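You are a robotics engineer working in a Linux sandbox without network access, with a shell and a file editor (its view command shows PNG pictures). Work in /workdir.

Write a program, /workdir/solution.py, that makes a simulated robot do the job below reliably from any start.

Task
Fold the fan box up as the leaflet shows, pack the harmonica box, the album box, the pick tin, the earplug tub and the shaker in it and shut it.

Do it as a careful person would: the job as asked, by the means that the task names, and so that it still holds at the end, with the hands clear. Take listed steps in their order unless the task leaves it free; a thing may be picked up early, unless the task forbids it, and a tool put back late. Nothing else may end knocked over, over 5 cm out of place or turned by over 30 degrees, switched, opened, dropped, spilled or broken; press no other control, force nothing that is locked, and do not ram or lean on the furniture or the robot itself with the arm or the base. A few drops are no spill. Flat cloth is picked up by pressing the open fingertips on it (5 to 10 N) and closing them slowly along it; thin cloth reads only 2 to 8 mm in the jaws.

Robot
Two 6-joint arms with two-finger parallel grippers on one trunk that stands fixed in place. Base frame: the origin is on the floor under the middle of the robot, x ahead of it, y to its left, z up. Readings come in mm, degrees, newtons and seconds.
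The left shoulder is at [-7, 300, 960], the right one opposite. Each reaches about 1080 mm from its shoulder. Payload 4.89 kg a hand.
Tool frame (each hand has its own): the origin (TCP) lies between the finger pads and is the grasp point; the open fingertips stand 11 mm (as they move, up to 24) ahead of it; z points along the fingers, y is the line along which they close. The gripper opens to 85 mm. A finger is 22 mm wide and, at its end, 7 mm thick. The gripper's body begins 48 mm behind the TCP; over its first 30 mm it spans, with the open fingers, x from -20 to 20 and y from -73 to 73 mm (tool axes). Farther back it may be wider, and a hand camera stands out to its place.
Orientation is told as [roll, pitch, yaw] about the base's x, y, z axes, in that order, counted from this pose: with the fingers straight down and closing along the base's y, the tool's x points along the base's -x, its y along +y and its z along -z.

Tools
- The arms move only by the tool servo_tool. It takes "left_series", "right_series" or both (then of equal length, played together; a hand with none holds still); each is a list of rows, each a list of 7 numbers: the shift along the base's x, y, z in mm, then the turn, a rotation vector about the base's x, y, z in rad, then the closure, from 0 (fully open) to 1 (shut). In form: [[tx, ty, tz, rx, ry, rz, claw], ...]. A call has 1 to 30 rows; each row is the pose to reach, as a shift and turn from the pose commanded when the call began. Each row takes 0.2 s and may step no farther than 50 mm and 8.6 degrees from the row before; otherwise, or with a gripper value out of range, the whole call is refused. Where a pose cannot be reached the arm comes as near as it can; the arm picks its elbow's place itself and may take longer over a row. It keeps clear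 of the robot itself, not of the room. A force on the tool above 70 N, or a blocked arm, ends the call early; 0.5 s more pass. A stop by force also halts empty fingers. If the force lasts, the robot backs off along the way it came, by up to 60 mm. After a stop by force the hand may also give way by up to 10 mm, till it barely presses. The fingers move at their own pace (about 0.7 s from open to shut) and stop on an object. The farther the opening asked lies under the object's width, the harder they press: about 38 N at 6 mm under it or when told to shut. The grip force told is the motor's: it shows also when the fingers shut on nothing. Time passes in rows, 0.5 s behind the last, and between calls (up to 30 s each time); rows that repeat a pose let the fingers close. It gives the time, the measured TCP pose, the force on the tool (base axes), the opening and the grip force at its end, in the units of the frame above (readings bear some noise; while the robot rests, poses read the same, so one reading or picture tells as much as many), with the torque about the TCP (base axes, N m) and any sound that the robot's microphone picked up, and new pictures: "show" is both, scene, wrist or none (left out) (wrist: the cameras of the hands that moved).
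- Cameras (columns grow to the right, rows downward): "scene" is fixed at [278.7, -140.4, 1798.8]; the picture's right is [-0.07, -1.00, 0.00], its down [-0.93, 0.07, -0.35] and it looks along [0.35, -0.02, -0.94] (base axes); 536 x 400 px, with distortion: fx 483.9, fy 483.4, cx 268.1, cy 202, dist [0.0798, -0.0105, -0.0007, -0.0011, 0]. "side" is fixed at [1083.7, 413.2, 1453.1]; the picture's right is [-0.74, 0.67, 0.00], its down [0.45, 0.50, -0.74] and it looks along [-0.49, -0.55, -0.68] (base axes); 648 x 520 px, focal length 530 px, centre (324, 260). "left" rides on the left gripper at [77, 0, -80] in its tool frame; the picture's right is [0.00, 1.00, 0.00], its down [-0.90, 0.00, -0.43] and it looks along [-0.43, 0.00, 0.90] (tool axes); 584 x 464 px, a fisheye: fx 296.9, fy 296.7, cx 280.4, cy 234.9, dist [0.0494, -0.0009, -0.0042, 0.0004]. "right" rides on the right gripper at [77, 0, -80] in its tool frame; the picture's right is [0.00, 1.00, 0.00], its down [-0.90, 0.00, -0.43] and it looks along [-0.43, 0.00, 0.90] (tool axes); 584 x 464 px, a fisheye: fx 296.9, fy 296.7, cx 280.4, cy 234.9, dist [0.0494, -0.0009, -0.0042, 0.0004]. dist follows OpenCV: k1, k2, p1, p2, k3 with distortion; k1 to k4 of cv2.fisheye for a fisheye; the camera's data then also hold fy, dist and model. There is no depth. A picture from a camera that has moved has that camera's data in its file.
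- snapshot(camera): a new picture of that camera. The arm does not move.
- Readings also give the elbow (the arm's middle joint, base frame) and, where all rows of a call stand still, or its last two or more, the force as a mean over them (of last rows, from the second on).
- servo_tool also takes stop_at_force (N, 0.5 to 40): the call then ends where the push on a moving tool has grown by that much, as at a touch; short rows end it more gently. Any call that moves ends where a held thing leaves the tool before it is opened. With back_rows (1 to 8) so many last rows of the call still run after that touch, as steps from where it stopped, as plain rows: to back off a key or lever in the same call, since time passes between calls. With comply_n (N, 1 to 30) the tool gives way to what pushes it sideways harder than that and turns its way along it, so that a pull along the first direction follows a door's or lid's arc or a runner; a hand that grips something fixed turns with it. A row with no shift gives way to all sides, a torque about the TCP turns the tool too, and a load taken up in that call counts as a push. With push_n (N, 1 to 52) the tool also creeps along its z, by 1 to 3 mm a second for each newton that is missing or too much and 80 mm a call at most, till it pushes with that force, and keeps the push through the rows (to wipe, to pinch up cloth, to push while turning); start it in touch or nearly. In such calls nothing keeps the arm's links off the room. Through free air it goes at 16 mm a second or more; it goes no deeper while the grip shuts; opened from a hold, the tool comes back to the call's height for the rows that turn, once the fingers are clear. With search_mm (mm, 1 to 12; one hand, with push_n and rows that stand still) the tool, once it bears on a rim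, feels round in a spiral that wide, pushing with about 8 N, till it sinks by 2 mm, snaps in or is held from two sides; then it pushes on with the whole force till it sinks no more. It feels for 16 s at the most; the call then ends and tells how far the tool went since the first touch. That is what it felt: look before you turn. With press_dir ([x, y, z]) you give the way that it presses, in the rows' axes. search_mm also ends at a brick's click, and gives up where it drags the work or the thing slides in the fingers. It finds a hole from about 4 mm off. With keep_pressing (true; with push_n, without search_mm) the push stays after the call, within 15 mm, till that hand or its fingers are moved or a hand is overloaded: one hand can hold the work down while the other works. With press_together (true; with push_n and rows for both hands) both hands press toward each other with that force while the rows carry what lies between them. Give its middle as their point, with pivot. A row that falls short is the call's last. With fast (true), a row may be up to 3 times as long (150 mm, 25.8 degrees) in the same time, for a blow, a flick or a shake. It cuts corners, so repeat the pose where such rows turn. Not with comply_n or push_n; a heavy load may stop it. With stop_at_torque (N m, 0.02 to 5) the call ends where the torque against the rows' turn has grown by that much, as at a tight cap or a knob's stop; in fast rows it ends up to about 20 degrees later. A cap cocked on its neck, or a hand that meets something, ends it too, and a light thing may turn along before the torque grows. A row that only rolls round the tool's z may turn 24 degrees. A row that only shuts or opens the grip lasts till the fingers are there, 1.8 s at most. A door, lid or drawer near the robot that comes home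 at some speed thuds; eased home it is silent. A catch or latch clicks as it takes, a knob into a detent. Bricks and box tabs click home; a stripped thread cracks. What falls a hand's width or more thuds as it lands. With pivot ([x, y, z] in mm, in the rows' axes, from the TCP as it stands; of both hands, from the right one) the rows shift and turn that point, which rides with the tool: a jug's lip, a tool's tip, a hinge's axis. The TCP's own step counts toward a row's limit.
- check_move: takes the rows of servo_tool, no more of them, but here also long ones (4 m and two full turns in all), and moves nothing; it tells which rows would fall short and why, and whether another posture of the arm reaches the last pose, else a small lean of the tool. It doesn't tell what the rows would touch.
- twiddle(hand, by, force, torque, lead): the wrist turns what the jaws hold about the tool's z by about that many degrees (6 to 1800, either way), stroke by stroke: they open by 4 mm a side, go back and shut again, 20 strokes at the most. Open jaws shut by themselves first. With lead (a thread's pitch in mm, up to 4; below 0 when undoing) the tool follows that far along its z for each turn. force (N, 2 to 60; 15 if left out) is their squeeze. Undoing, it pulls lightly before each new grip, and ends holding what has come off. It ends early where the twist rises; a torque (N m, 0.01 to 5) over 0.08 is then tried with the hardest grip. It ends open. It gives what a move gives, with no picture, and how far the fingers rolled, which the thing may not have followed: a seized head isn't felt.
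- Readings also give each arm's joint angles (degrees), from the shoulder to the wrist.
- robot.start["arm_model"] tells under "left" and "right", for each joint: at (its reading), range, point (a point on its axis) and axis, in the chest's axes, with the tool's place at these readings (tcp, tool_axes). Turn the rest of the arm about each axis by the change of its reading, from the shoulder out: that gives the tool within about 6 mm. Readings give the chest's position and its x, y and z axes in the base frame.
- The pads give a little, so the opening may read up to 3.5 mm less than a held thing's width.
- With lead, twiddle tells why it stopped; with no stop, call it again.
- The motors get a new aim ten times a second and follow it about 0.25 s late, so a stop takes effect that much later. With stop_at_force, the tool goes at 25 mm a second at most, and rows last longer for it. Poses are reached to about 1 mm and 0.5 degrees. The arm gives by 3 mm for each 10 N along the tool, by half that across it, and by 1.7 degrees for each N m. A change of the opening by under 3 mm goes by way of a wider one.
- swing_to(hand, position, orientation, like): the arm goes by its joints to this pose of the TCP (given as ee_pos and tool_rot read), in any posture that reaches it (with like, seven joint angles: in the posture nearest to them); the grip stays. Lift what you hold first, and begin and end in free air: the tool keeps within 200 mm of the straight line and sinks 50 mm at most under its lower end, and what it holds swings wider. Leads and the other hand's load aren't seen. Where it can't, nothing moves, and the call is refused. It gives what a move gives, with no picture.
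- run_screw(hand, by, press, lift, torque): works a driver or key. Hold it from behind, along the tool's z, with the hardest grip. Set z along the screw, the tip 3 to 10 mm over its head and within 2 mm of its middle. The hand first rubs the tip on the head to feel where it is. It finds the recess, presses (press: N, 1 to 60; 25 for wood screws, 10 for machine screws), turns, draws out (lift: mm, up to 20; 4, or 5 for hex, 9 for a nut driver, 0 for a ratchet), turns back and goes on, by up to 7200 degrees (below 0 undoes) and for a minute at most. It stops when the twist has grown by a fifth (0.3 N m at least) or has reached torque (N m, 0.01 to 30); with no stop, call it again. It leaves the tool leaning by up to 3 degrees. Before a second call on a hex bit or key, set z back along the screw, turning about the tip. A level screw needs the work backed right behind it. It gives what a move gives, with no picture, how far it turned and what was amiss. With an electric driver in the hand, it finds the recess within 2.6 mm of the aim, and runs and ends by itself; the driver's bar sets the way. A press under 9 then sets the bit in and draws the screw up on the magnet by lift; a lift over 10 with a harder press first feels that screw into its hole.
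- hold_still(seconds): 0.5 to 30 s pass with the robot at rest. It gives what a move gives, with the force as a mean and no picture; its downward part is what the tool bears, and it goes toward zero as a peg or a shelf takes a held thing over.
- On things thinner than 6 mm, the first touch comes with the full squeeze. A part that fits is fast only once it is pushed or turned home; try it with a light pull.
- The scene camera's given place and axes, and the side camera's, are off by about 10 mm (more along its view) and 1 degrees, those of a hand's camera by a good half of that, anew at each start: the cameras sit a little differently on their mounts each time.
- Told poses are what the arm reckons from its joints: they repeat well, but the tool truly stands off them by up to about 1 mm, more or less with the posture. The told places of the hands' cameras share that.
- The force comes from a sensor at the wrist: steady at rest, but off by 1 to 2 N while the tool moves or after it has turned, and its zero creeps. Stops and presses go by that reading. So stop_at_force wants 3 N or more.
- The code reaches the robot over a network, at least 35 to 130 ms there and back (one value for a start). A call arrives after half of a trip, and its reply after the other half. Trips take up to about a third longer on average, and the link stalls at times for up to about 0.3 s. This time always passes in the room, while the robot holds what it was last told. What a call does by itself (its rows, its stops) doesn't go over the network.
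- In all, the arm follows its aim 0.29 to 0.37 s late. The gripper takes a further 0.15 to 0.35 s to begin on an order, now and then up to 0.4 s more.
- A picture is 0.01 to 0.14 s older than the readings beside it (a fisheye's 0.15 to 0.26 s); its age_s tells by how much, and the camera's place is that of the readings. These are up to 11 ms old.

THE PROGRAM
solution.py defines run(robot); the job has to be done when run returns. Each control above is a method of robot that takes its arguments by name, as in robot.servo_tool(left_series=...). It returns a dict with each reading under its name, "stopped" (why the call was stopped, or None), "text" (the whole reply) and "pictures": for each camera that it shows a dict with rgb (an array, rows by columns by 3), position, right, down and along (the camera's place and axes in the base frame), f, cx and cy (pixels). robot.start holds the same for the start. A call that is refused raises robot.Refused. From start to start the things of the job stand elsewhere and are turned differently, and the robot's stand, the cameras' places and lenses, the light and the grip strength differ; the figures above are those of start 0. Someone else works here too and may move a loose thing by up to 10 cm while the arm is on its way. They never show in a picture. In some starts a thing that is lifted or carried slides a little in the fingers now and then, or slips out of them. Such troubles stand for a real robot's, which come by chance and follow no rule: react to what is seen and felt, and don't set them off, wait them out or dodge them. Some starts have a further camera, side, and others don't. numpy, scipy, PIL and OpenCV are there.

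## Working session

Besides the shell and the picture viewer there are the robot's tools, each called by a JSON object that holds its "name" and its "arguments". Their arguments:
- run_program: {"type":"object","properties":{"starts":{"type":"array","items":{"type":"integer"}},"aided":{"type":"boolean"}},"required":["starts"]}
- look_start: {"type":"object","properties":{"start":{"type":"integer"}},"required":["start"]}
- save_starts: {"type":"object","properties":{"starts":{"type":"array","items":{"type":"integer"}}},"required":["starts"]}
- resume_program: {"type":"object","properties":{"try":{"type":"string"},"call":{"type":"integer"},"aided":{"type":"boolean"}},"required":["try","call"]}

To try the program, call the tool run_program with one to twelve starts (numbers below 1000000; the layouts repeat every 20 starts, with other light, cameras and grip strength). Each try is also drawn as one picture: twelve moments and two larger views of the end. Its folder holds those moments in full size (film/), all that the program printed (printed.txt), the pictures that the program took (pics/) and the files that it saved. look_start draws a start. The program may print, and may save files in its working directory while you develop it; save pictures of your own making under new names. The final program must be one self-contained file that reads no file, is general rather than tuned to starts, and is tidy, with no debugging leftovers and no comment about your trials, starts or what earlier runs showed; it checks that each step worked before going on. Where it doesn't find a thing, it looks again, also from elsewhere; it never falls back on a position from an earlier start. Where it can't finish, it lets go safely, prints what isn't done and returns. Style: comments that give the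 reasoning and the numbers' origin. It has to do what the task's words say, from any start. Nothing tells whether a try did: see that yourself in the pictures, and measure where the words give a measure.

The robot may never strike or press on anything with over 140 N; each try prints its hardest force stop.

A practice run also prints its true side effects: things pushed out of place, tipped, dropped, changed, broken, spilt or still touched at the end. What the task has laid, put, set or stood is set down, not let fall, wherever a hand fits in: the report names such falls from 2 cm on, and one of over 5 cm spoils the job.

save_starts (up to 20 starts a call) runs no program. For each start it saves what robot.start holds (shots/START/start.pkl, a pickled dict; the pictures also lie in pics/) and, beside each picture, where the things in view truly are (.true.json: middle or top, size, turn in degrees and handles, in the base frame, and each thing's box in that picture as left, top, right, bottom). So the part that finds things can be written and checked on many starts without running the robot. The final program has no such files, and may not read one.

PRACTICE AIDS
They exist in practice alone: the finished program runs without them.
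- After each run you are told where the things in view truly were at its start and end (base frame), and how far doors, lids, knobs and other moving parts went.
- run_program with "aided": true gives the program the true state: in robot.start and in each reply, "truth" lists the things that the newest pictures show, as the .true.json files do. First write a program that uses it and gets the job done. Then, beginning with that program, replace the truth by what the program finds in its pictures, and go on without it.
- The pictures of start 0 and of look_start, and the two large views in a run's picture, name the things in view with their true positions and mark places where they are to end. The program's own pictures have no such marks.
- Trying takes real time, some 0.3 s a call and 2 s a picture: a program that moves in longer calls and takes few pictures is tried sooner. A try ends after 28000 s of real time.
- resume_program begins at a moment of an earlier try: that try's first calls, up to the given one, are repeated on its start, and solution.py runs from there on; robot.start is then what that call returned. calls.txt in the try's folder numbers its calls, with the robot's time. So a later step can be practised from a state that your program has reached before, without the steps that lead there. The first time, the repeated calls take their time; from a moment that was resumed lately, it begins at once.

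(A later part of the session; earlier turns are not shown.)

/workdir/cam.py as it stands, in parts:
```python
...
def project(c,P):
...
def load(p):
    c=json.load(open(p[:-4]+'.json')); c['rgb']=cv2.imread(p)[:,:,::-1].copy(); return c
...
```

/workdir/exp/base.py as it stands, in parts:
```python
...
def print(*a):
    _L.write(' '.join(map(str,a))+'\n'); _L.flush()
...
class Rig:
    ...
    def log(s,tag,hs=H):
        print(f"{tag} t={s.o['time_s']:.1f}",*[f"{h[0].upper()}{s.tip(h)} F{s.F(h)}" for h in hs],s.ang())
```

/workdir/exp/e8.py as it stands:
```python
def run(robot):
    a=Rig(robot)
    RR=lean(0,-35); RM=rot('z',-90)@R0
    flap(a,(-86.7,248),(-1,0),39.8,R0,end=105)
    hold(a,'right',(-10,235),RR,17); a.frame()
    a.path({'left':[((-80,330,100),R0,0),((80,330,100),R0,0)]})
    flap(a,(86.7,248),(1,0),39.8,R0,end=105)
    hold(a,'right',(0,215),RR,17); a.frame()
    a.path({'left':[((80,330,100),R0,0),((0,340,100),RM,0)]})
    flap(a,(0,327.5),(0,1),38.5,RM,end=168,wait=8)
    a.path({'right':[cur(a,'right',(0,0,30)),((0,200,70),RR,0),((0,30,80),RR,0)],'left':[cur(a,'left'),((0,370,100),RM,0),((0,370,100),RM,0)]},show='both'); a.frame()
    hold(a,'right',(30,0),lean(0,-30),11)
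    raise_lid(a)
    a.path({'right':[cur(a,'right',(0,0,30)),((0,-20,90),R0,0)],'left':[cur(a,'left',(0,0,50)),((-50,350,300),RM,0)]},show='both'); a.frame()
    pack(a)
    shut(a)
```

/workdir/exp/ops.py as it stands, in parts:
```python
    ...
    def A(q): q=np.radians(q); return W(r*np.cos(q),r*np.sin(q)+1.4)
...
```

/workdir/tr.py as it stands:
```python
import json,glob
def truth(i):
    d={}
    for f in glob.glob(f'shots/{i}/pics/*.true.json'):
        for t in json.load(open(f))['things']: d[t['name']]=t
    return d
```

View /workdir/view/a.png

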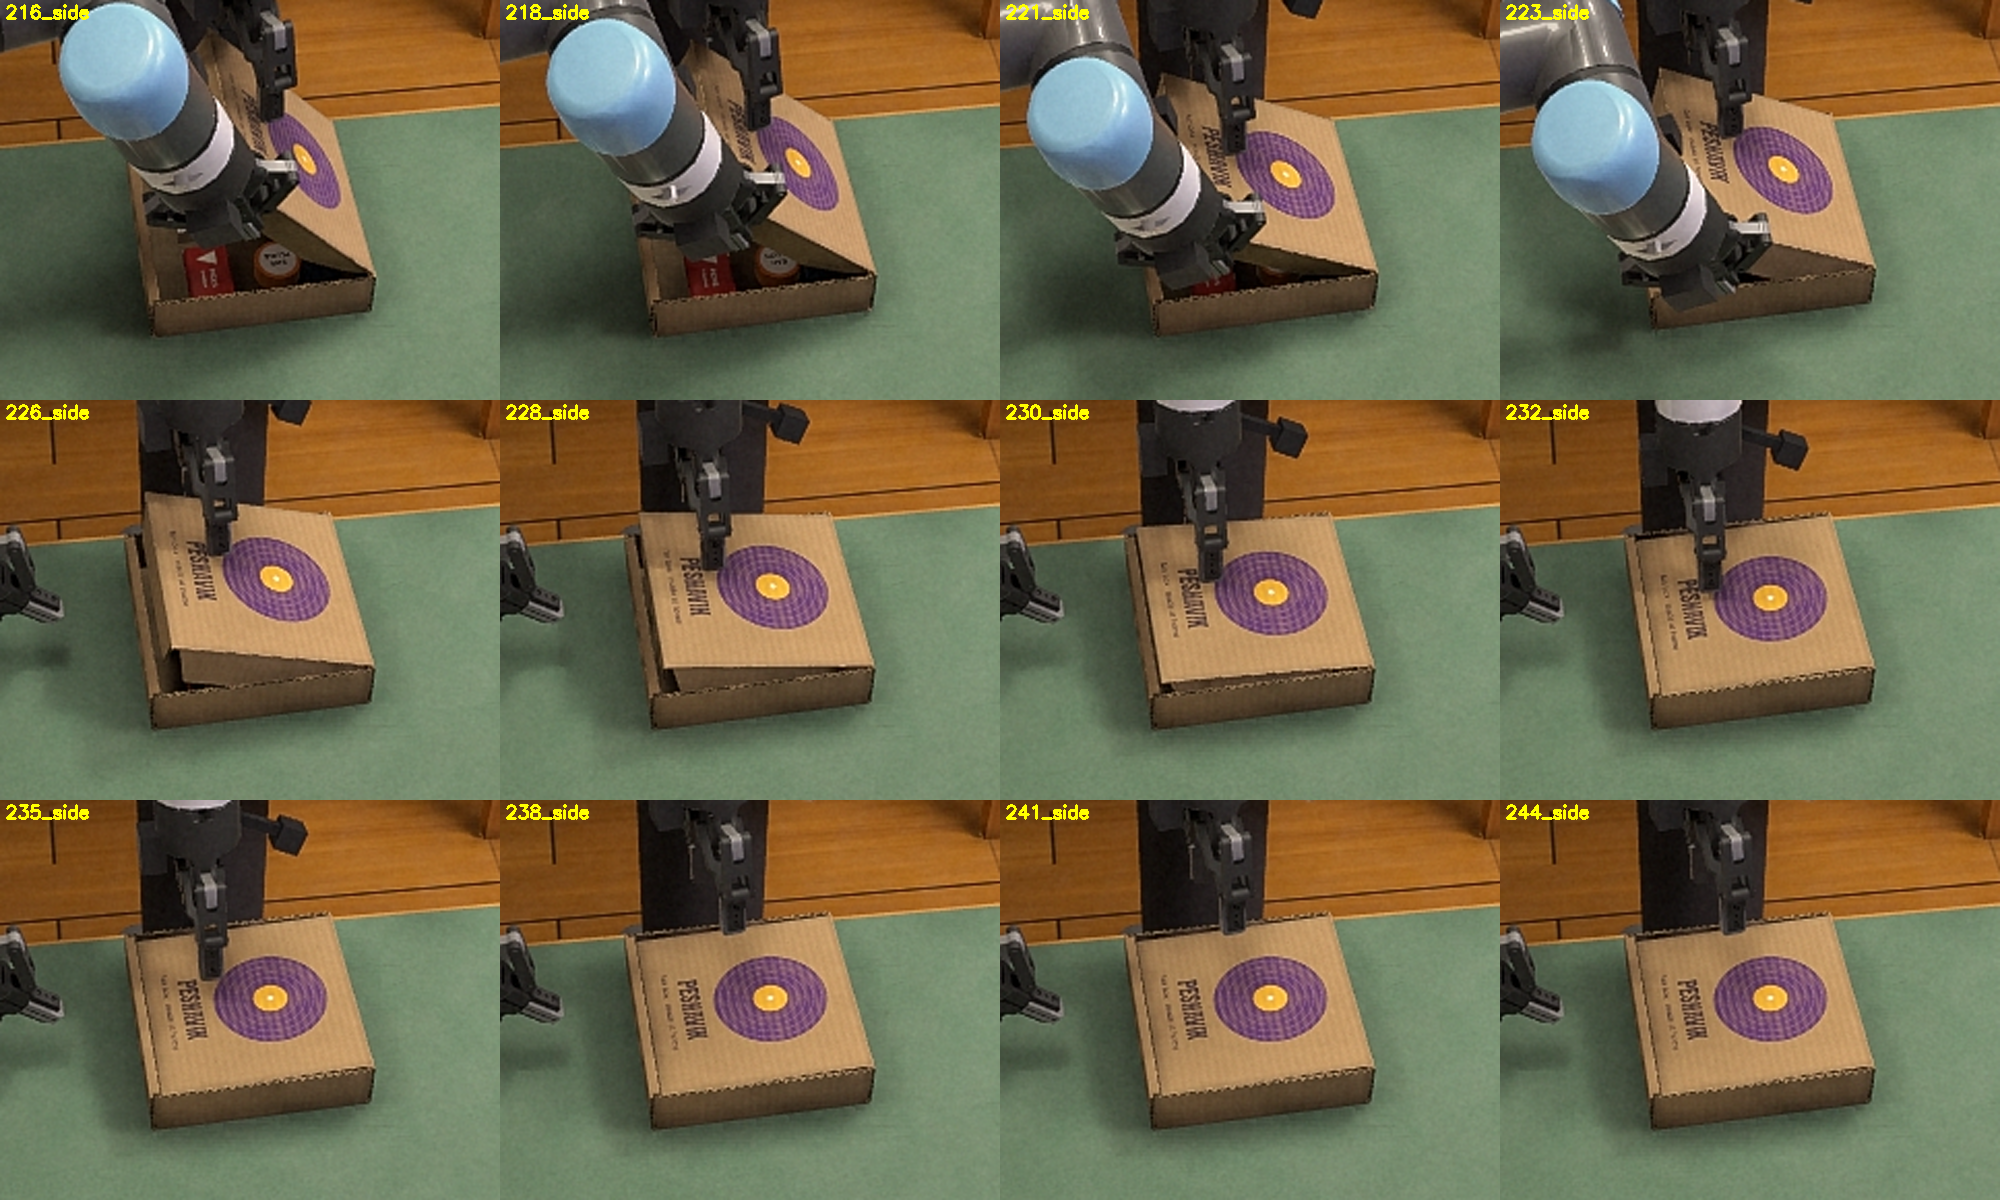

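```bash
cd /workdir
python3 - <<'EOF'
import pickle,numpy as np,cv2
from tr import *; from cam import *
np.set_printoptions(precision=0,suppress=True,linewidth=220)
for i in range(20):
    s=pickle.load(open(f'shots/{i}/start.pkl','rb')); T=truth(i); c=s['pictures']['scene']
    b=T['fan box']; L=T.get('box leaflet')
    print(i,'box',np.array(b['centre'][:2]),b['yaw'],'leaf',np.array(L['centre'][:2]) if L else None,L and L['yaw'],'L',np.array(s['left_ee_pos']),'R',np.array(s['right_ee_pos']),'cam',np.array(c['position']),int(c['f']),c['rgb'].shape[:2],'side' in s['pictures'],[ (s['pictures'][h]['rgb'].shape[:2],int(s['pictures'][h]['f']),s['pictures'][h].get('model')) for h in ('left',)])
    print('     ',[(tuple(int(v) for v in T[n]['centre'][:2]),int(T[n]['yaw'])) for n in ('harmonica box','album box','pick tin','earplug tub','shaker') if n in T],s['left_tool_rot'],s['right_tool_rot'])
print(L); print(s['arm_model']); print({k:v for k,v in s['pictures']['left'].items() if k!='rgb'}); print(s.keys())
EOF
```

```text
0 box [650. -57.] 0.0 leaf None None L [560. -14. 972.] R [ 333. -452. 1019.] cam [ 279. -140. 1799.] 483 (400, 536) True [((464, 584), 296, 'fisheye')]
      [((628, -466), -53), ((659, -339), -157), ((547, -512), 91), ((520, -325), 88), ((727, -418), 2)] [0.0, 0.1, 0.0] [-0.1, -0.1, 0.0]
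1 box [506.  14.] -12.0 leaf None None L [ 560.  -27. 1081.] R [ 351. -438. 1067.] cam [ 233. -182. 2142.] 528 (400, 536) True [((464, 584), 296, 'fisheye')]
      [((446, -345), -22), ((430, -249), -33), ((523, -267), -164), ((488, -469), 88), ((608, -421), 100)] [0.0, 0.0, -0.1] [0.0, 0.1, 0.0]
2 box [559. -60.] -8.0 leaf None None L [ 560.    4. 1037.] R [ 435. -433.  989.] cam [ 224.   33. 1771.] 463 (400, 536) True [((464, 584), 296, 'fisheye')]
      [((467, -313), 81), ((645, -320), -24), ((624, -416), 73), ((544, -328), 24), ((639, -542), 71)] [0.0, 0.0, 0.0] [0.1, -0.1, 0.0]
3 box [577.  20.] 1.0 leaf None None L [ 560.   40. 1064.] R [ 408. -384. 1030.] cam [ 174.  -28. 2129.] 528 (400, 536) True [((464, 584), 296, 'fisheye')]
      [((567, -400), 107), ((662, -233), 90), ((511, -273), -18), ((584, -268), -86), ((647, -404), -58)] [0.0, 0.0, 0.0] [0.0, 0.0, 0.0]
4 box [551.   7.] -2.0 leaf None None L [ 560.  -29. 1003.] R [ 474. -415. 1034.] cam [ 262. -141. 1785.] 483 (400, 536) True [((464, 584), 296, 'fisheye')]
      [((550, -263), -7), ((619, -421), -85), ((672, -320), 22), ((670, -224), -150), ((526, -356), -8)] [0.0, -0.1, -0.1] [0.0, 0.0, -0.1]
5 box [624. -41.] 10.0 leaf None None L [ 560.  -22. 1001.] R [ 365. -472.  988.] cam [ 184.  -55. 1801.] 478 (400, 536) True [((464, 584), 296, 'fisheye')]
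      [((555, -365), 11), ((691, -538), -21), ((523, -454), 122), ((621, -451), 45), ((655, -353), -80)] [0.0, 0.0, 0.0] [0.1, 0.0, 0.0]
6 box [569.  -2.] -20.0 leaf None None L [ 561.   20. 1039.] R [ 369. -422.  992.] cam [ 241. -240. 1742.] 427 (400, 536) True [((464, 584), 296, 'fisheye')]
      [((488, -287), -85), ((632, -262), 22), ((650, -346), 118), ((568, -378), -68), ((486, -394), -13)] [0.0, 0.0, 0.1] [0.0, 0.0, 0.0]
7 box [634. -21.] 16.0 leaf None None L [ 560.   21. 1045.] R [ 420. -371.  993.] cam [ 202.  -64. 1764.] 503 (400, 536) True [((464, 584), 296, 'fisheye')]
      [((571, -282), 23), ((687, -465), -104), ((559, -379), -113), ((682, -368), -139), ((730, -258), -90)] [0.0, 0.0, 0.0] [0.0, 0.0, 0.0]
8 box [614.  41.] 14.0 leaf None None L [613.  56. 982.] R [ 431. -358.  986.] cam [ 320.  -38. 1834.] 499 (400, 536) True [((464, 584), 296, 'fisheye')]
      [((640, -283), 89), ((715, -264), -15), ((541, -213), -97), ((569, -369), -158), ((664, -400), 137)] [0.0, 0.0, 0.0] [0.0, -0.1, 0.0]
9 box [541. -44.] -2.0 leaf None None L [559. -36. 997.] R [ 374. -496. 1034.] cam [ 168. -155. 1811.] 497 (400, 536) True [((464, 584), 296, 'fisheye')]
      [((447, -297), 11), ((617, -437), 7), ((487, -365), -3), ((423, -482), -5), ((636, -288), -133)] [0.0, 0.0, 0.0] [-0.2, -0.1, 0.0]
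10 box [634.   1.] 1.0 leaf None None L [560. -16. 984.] R [ 504. -486. 1074.] cam [ 268. -177. 1829.] 470 (400, 536) True [((464, 584), 296, 'fisheye')]
      [((597, -315), -119), ((694, -497), -117), ((502, -379), 108), ((581, -446), 134), ((755, -304), 110)] [0.0, 0.0, 0.0] [-0.1, 0.0, -0.1]
11 box [668.  19.] -8.0 leaf None None L [634. 109. 974.] R [ 481. -414. 1074.] cam [ 324.   -3. 1794.] 500 (400, 536) True [((464, 584), 296, 'fisheye')]
      [((602, -483), 93), ((708, -403), -12), ((654, -278), 100), ((622, -375), 64), ((745, -316), 178)] [0.0, -0.1, 0.0] [0.0, 0.0, 0.0]
12 box [789. -48.] -8.0 leaf None None L [ 554.   86. 1007.] R [ 614. -426. 1000.] cam [ 499. -155. 1808.] 489 (400, 536) True [((464, 584), 296, 'fisheye')]
      [((849, -438), 178), ((754, -318), 85), ((672, -298), -51), ((858, -294), -162), ((715, -450), 136)] [0.0, 0.1, 0.0] [0.0, 0.0, 0.0]
13 box [545. -38.] -21.0 leaf None None L [ 465.  -93. 1029.] R [ 419. -433.  982.] cam [ 817.  -42. 1796.] 404 (400, 536) True [((464, 584), 296, 'fisheye')]
      [((409, -348), -104), ((612, -343), -36), ((560, -439), 171), ((427, -541), -165), ((578, -554), 31)] [0.0, 0.0, 0.0] [0.2, 0.1, -0.2]
14 box [669.  19.] -17.0 leaf None None L [ 556.   68. 1062.] R [ 448. -338. 1020.] cam [ 193.  -34. 1763.] 451 (400, 536) True [((464, 584), 296, 'fisheye')]
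      [((609, -318), -95), ((726, -240), -43), ((533, -405), -6), ((536, -267), 110), ((732, -410), -40)] [0.0, 0.0, 0.0] [0.0, 0.0, 0.0]
15 box [518. -50.] -22.0 leaf None None L [560. -19. 975.] R [ 458. -477. 1040.] cam [ 134.  -23. 1756.] 441 (400, 536) True [((464, 584), 296, 'fisheye')]
      [((613, -438), -1), ((587, -314), 19), ((466, -417), -86), ((475, -342), -111), ((515, -510), 43)] [0.0, 0.0, -0.1] [0.0, 0.0, 0.0]
16 box [782.  56.] 14.0 leaf None None L [ 558.   46. 1070.] R [ 440. -348. 1026.] cam [ 815.  104. 1832.] 351 (400, 536) True [((464, 584), 296, 'fisheye')]
      [((741, -410), 158), ((705, -249), 127), ((715, -334), 0), ((850, -258), 2), ((849, -399), -78)] [0.0, 0.0, 0.0] [0.1, 0.1, -0.2]
17 box [800.  46.] -29.0 leaf None None L [ 603.  113. 1019.] R [ 516. -387. 1002.] cam [ 792.  102. 1838.] 323 (400, 536) True [((464, 584), 296, 'fisheye')]
      [((707, -243), -154), ((820, -428), 155), ((725, -435), 15), ((868, -197), -21), ((759, -341), -179)] [0.0, 0.1, 0.0] [-0.1, 0.1, -0.1]
18 box [556.  -6.] -3.0 leaf None None L [ 560.   -5. 1043.] R [ 358. -431. 1072.] cam [ 292. -334. 1764.] 523 (400, 536) True [((464, 584), 296, 'fisheye')]
      [((551, -232), -179), ((510, -461), 166), ((662, -372), -176), ((694, -292), 152), ((599, -298), -148)] [0.0, 0.0, 0.0] [0.0, 0.0, 0.1]
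19 box [566.  29.] -2.0 leaf None None L [ 558.   53. 1021.] R [ 440. -347. 1081.] cam [ 251.  -20. 1824.] 460 (400, 536) True [((464, 584), 296, 'fisheye')]
      [((457, -267), 71), ((582, -239), -18), ((531, -445), 130), ((563, -327), -104), ((441, -404), 57)] [0.0, 0.0, 0.0] [0.0, -0.1, 0.0]
None
{'left': {'at': [23.83, 17.13, 0.0, 88.08, 105.21, 90.0, 23.82], 'range': [[-170.0, 170.0], [-95.0, 112.0], [0.0, 0.0], [2.0, 164.0], [-66.0, 273.0], [-170.0, 170.0], [-175.0, 175.0]], 'point': [[60.0, 420.0, 0.0], [4.2, 293.8, 0.0], [4.2, 293.8, 0.0], [171.7, 363.0, 406.2], [517.7, 210.2, 303.3], [466.3, 94.0, 303.3], [557.8, 53.6, 203.3]], 'axis': [[0.0, 0.0, -1.0], [0.4041, 0.9147, 0.0], [0.0, 0.0, 0.0], [0.4041, 0.9147, 0.0], [-0.4041, -0.9147, 0.0], [0.9147, -0.4041, 0.0001], [-0.0001, 0.0001, 1.0]], 'slides': [False, False, False, False, False, False, False], 'tcp': [557.8, 53.5, 61.3], 'tool_axes': [[-1.0, 0.0002, -0.0001], [0.0002, 1.0, -0.0001], [0.0001, -0.0001, -1.0]]}, 'right': {'at': [-9.32, -17.29, 0.0, 113.56, 96.32, 89.99, -9.3], 'range': [[-170.0, 170.0], [-95.0, 112.0], [0.0, 0.0], [2.0, 164.0], [-66.0, 273.0], [-170.0, 170.0], [-175.0, 175.0]], 'point': [[60.0, -420.0, 0.0], [82.4, -283.8, 0.0], [82.4, -283.8, 0.0], [-63.5, -392.6, 405.8], [321.0, -455.7, 363.0], [341.6, -330.4, 363.0], [440.3, -346.6, 263.1]], 'axis': [[0.0, 0.0, 1.0], [0.1619, 0.9868, 0.0], [0.0, 0.0, 0.0], [0.1619, 0.9868, 0.0], [-0.1619, -0.9868, 0.0], [-0.9868, 0.1619, -0.0009], [0.0009, 0.0, -1.0]], 'slides': [False, False, False, False, False, False, False], 'tcp': [440.5, -346.6, 121.0], 'tool_axes': [[-1.0, 0.0003, -0.0009], [0.0003, 1.0, 0.0], [0.0009, 0.0, -1.0]]}}
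{'position': array([ 482.,   54., 1102.]), 'right': array([0., 1., 0.]), 'down': array([ 1., -0.,  0.]), 'along': array([ 0.,  0., -1.]), 'f': 296.9, 'cx': 280.4, 'cy': 234.9, 'fy': 296.7, 'dist': array([ 0., -0., -0.,  0.]), 'model': 'fisheye', 'age_s': 0.223}
dict_keys(['stopped', 'text', 'time_s', 'left_ee_pos', 'left_tool_rot', 'left_contact_force', 'left_moment', 'left_finger_gap', 'left_gripper_force', 'left_joint angles', 'left_elbow', 'right_ee_pos', 'right_tool_rot', 'right_contact_force', 'right_moment', 'right_finger_gap', 'right_gripper_force', 'right_joint angles', 'right_elbow', 'chest position', 'chest axes', 'pictures', 'arm_model'])
```

```bash
cd /workdir && python3 - <<'EOF'
import pickle,numpy as np,cv2
ims=[]
for i in range(20):
    s=pickle.load(open(f'shots/{i}/start.pkl','rb')); im=cv2.resize(s['pictures']['scene']['rgb'][:,:,::-1],(400,300)); cv2.putText(im,str(i),(5,20),0,.7,(0,255,255),2); ims.append(im)
cv2.imwrite('view/a.png',np.vstack([np.hstack(ims[i:i+5]) for i in range(0,20,5)]))
EOF
```

```text
(no output)
```

View /workdir/view/a.png

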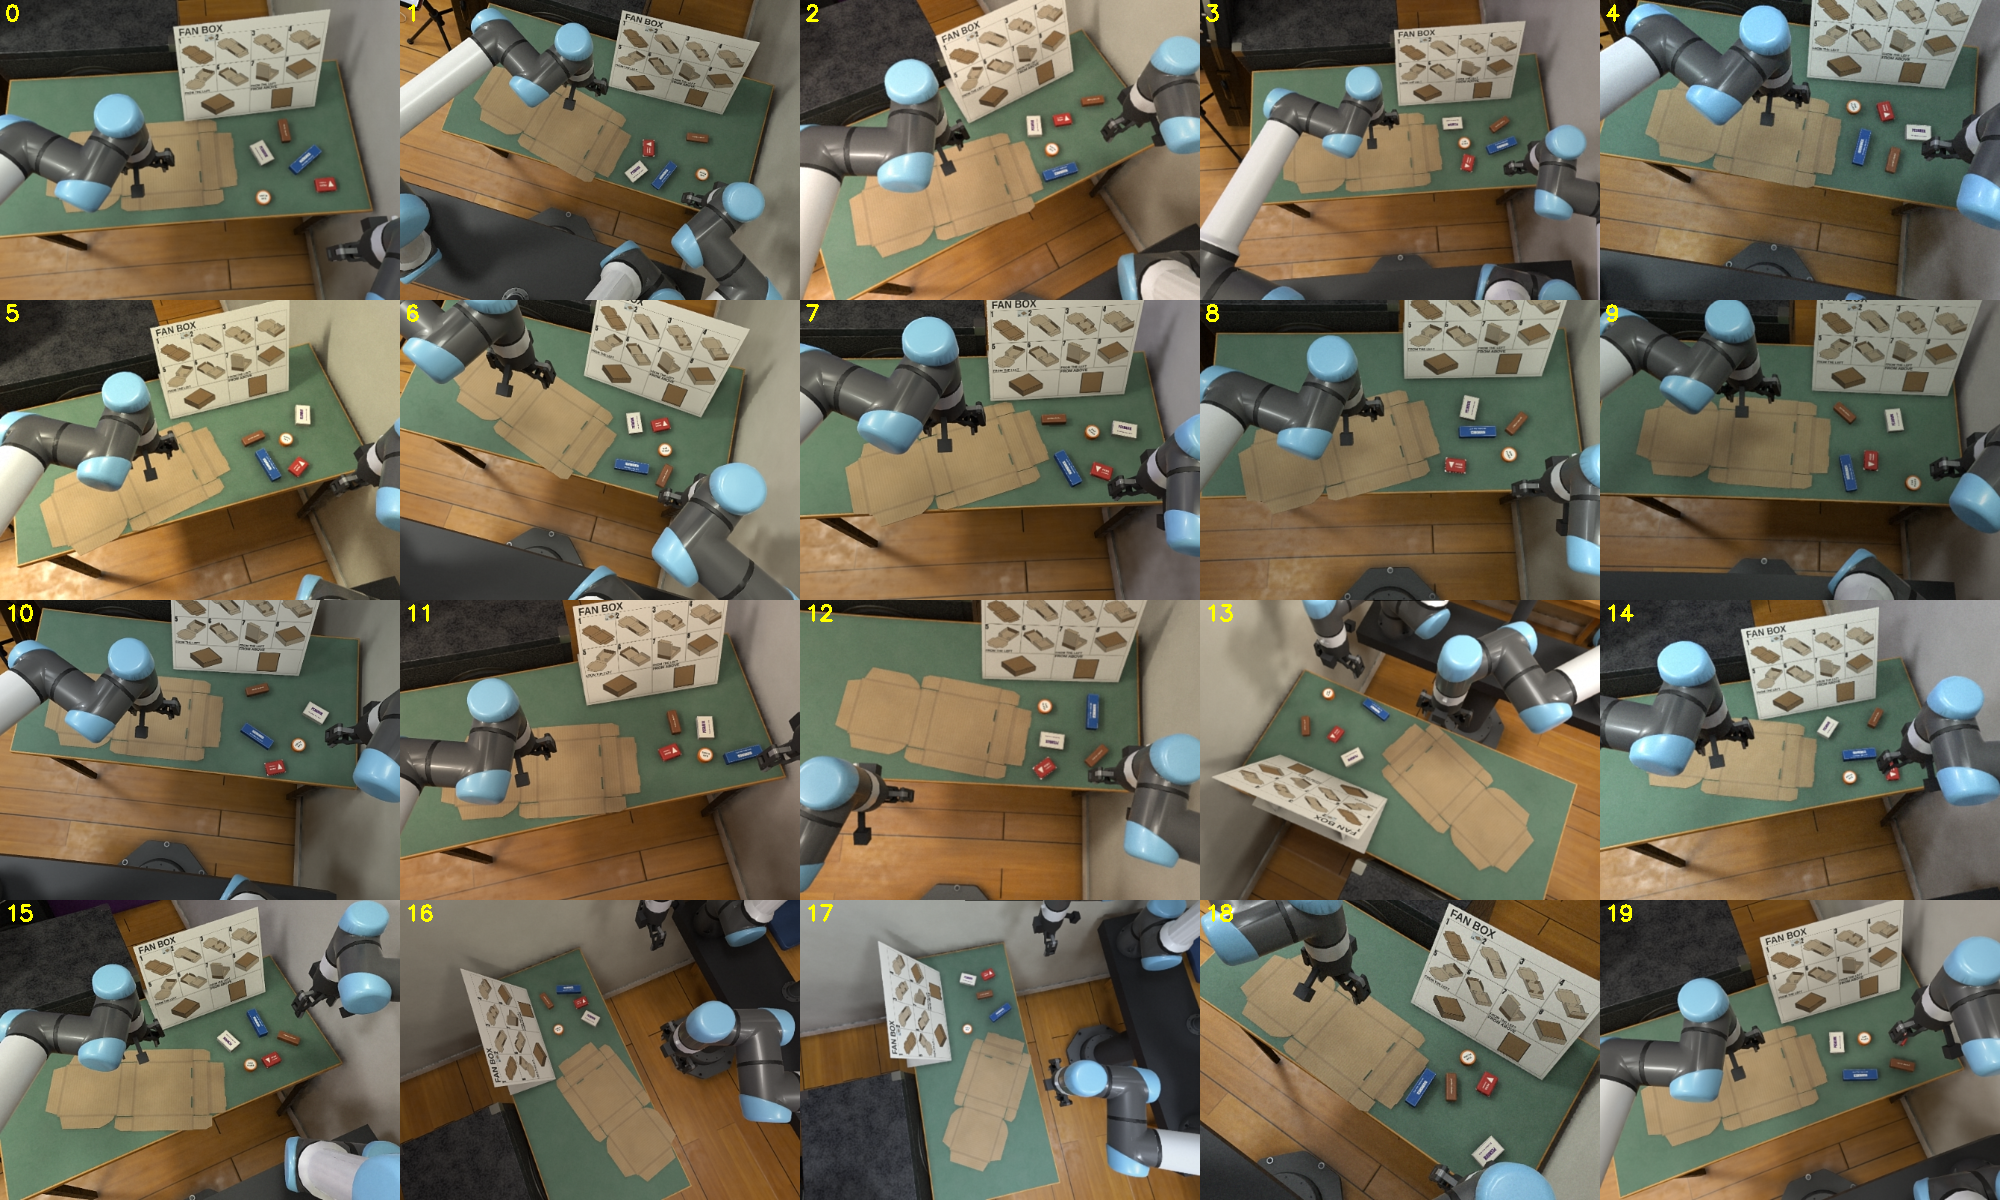

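{"name": "save_starts", "arguments": {"starts": [20,21,22,23,24,25,26,27,28,29,30,31,32,33,34,35,36,37,38,39]}}

```text
shots/20: start.pkl, pics/000_scene.true.json, pics/000_right.true.json, pics/000_left.true.json, pics/000_side.true.json
shots/21: start.pkl, pics/000_scene.true.json, pics/000_right.true.json, pics/000_left.true.json, pics/000_side.true.json
shots/22: start.pkl, pics/000_scene.true.json, pics/000_right.true.json, pics/000_left.true.json, pics/000_side.true.json
shots/23: start.pkl, pics/000_scene.true.json, pics/000_right.true.json, pics/000_left.true.json, pics/000_side.true.json
shots/24: start.pkl, pics/000_scene.true.json, pics/000_right.true.json, pics/000_left.true.json, pics/000_side.true.json
shots/25: start.pkl, pics/000_scene.true.json, pics/000_right.true.json, pics/000_left.true.json, pics/000_side.true.json
shots/26: start.pkl, pics/000_scene.true.json, pics/000_right.true.json, pics/000_left.true.json, pics/000_side.true.json
shots/27: start.pkl, pics/000_scene.true.json, pics/000_right.true.json, pics/000_left.true.json, pics/000_side.true.json
shots/28: start.pkl, pics/000_scene.true.json, pics/000_right.true.json, pics/000_left.true.json, pics/000_side.true.json
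shots/29: start.pkl, pics/000_scene.true.json, pics/000_right.true.json, pics/000_left.true.json, pics/000_side.true.json
shots/30: start.pkl, pics/000_scene.true.json, pics/000_right.true.json, pics/000_left.true.json, pics/000_side.true.json
shots/31: start.pkl, pics/000_scene.true.json, pics/000_right.true.json, pics/000_left.true.json, pics/000_side.true.json
shots/32: start.pkl, pics/000_scene.true.json, pics/000_right.true.json, pics/000_left.true.json, pics/000_side.true.json
shots/33: start.pkl, pics/000_scene.true.json, pics/000_right.true.json, pics/000_left.true.json, pics/000_side.true.json
shots/34: start.pkl, pics/000_scene.true.json, pics/000_right.true.json, pics/000_left.true.json, pics/000_side.true.json
shots/35: start.pkl, pics/000_scene.true.json, pics/000_right.true.json, pics/000_left.true.json, pics/000_side.true.json
shots/36: start.pkl, pics/000_scene.true.json, pics/000_right.true.json, pics/000_left.true.json, pics/000_side.true.json
shots/37: start.pkl, pics/000_scene.true.json, pics/000_right.true.json, pics/000_left.true.json, pics/000_side.true.json
shots/38: start.pkl, pics/000_scene.true.json, pics/000_right.true.json, pics/000_left.true.json, pics/000_side.true.json
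shots/39: start.pkl, pics/000_scene.true.json, pics/000_right.true.json, pics/000_left.true.json, pics/000_side.true.json
```

```bash
cd /workdir && python3 - <<'EOF'
import pickle,numpy as np,cv2
from tr import *; from cam import *
np.set_printoptions(precision=2,suppress=True,linewidth=220)
S={}
for i in range(40):
    s=pickle.load(open(f'shots/{i}/start.pkl','rb')); T=truth(i)
    if i>=20: print(i,T['fan box']['centre'],T['fan box']['yaw'],list(s['pictures']),T['shaker']['centre'] if 'shaker' in T else None,int(s['pictures']['left']['f']),end=' | ')
    for cn,c in s['pictures'].items():
        L=np.log(c['rgb'].astype(np.float32)+6); A=np.dstack([L[...,0]-L[...,1],L[...,1]-L[...,2],L[...,1]])
        g=(A[...,0]<-.12)&(A[...,1]>-.03)&(A[...,2]>3.6)
        if g.sum()<3000: continue
        t=np.median(A[g],0); S.setdefault('table',[]).append(t); S.setdefault('table spread',[]).append(np.percentile(A[g],95,0)-np.percentile(A[g],5,0))
        for n in ('fan box','harmonica box','album box','pick tin','earplug tub','shaker'):
            if n not in T: continue
            o=T[n]; q=np.radians(o['yaw']); u,v=np.meshgrid(np.linspace(-.4,.4,15)*o['size'][0],np.linspace(-.35,.35,9)*o['size'][1])
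            P=np.stack([o['centre'][0]+u*np.cos(q)-v*np.sin(q),o['centre'][1]+u*np.sin(q)+v*np.cos(q),u*0+o['foot_top_z'][1]],-1).reshape(-1,3)
            uv=project(c,P).round().astype(int)
            if cn in('scene','side') and n!='fan box': continue
            if uv.min()<0 or uv[:,0].max()>=A.shape[1] or uv[:,1].max()>=A.shape[0]*(1 if cn in('scene','side') else .75): continue
            S.setdefault(n,[]).append(np.median(A[uv[:,1],uv[:,0]],0)-t)
print()
for n,v in S.items(): print(n,len(v),*np.percentile(v,[0,10,50,90,100],axis=0))
ims=[]
for i in (2,4,6,13,15,19,22,24,26,33,35,39):
    s=pickle.load(open(f'shots/{i}/start.pkl','rb')); im=cv2.resize(s['pictures']['right']['rgb'][:,:,::-1],(500,400)); ims.append(im)
cv2.imwrite('view/a.png',np.vstack([np.hstack(ims[i:i+4]) for i in range(0,12,4)]))
EOF
```

```text
20 [650.0, -56.0, 741.0] 0.0 ['scene', 'right', 'left', 'side'] [727.0, -418.0, 751.0] 296 | 21 [506.0, 14.0, 741.0] -12.0 ['scene', 'right', 'left', 'side'] [608.0, -421.0, 751.0] 296 | 22 [559.0, -60.0, 741.0] -8.0 ['scene', 'right', 'left', 'side'] [639.0, -542.0, 751.0] 296 | 23 [577.0, 20.0, 741.0] 1.0 ['scene', 'right', 'left', 'side'] [647.0, -404.0, 751.0] 296 | 24 [551.0, 7.0, 741.0] -2.0 ['scene', 'right', 'left', 'side'] [526.0, -356.0, 751.0] 296 | 25 [624.0, -41.0, 741.0] 10.0 ['scene', 'right', 'left', 'side'] [655.0, -353.0, 751.0] 296 | 26 [569.0, -2.0, 741.0] -20.0 ['scene', 'right', 'left', 'side'] [486.0, -394.0, 751.0] 296 | 27 [634.0, -21.0, 741.0] 16.0 ['scene', 'right', 'left', 'side'] [730.0, -258.0, 751.0] 296 | 28 [614.0, 41.0, 741.0] 14.0 ['scene', 'right', 'left', 'side'] [664.0, -400.0, 751.0] 296 | 29 [541.0, -44.0, 741.0] -2.0 ['scene', 'right', 'left', 'side'] [636.0, -288.0, 751.0] 296 | 30 [634.0, 1.0, 741.0] 1.0 ['scene',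 'right', 'left', 'side'] [755.0, -304.0, 751.0] 296 | 31 [668.0, 19.0, 741.0] -8.0 ['scene', 'right', 'left', 'side'] [745.0, -316.0, 751.0] 296 | 32 [789.0, -48.0, 741.0] -8.0 ['scene', 'right', 'left', 'side'] [715.0, -450.0, 751.0] 296 | 33 [545.0, -38.0, 741.0] -21.0 ['scene', 'right', 'left', 'side'] [578.0, -554.0, 751.0] 296 | 34 [669.0, 19.0, 741.0] -17.0 ['scene', 'right', 'left', 'side'] [732.0, -410.0, 751.0] 296 | 35 [518.0, -49.0, 741.0] -22.0 ['scene', 'right', 'left', 'side'] [515.0, -510.0, 751.0] 296 | 36 [782.0, 56.0, 741.0] 14.0 ['scene', 'right', 'left', 'side'] [849.0, -399.0, 751.0] 296 | 37 [800.0, 46.0, 741.0] -29.0 ['scene', 'right', 'left', 'side'] [759.0, -341.0, 751.0] 296 | 38 [556.0, -6.0, 741.0] -3.0 ['scene', 'right', 'left', 'side'] [599.0, -298.0, 751.0] 296 | 39 [566.0, 29.0, 741.0] -2.0 ['scene', 'right', 'left', 'side'] [441.0, -404.0, 751.0] 296 | 
table 160 [-0.3   0.09  4.45] [-0.25  0.15  4.66] [-0.21  0.2   4.88] [-0.16  0.25  5.05] [-0.13  0.33  5.23]
table spread 160 [0.02 0.03 0.18] [0.05 0.04 0.33] [0.06 0.05 0.43] [0.08 0.07 0.57] [0.19 0.35 0.89]
fan box 150 [ 0.23 -0.16 -0.17] [0.36 0.09 0.13] [0.37 0.11 0.21] [0.38 0.12 0.31] [0.39 0.13 0.47]
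pick tin 64 [ 0.75 -0.11 -0.81] [ 0.85 -0.1  -0.67] [ 1.06 -0.07 -0.49] [ 1.17 -0.05 -0.33] [ 1.22 -0.02 -0.18]
earplug tub 59 [ 0.16 -0.18 -1.02] [ 0.2  -0.15  0.18] [ 0.24 -0.1   0.44] [ 0.29 -0.    0.58] [0.6  0.34 0.65]
album box 59 [ 0.15 -0.2  -0.04] [ 0.2  -0.19  0.37] [ 0.23 -0.11  0.52] [ 0.25 -0.1   0.65] [ 0.29 -0.09  0.74]
shaker 56 [ 0.13 -0.1  -1.13] [ 0.32  0.07 -0.51] [ 0.61  0.17 -0.3 ] [ 0.66  0.23 -0.19] [ 0.68  0.31 -0.01]
harmonica box 68 [-0.34 -0.71 -1.03] [-0.27 -0.67 -0.4 ] [-0.19 -0.61 -0.26] [-0.09 -0.5  -0.15] [ 0.2  -0.09 -0.05]
```

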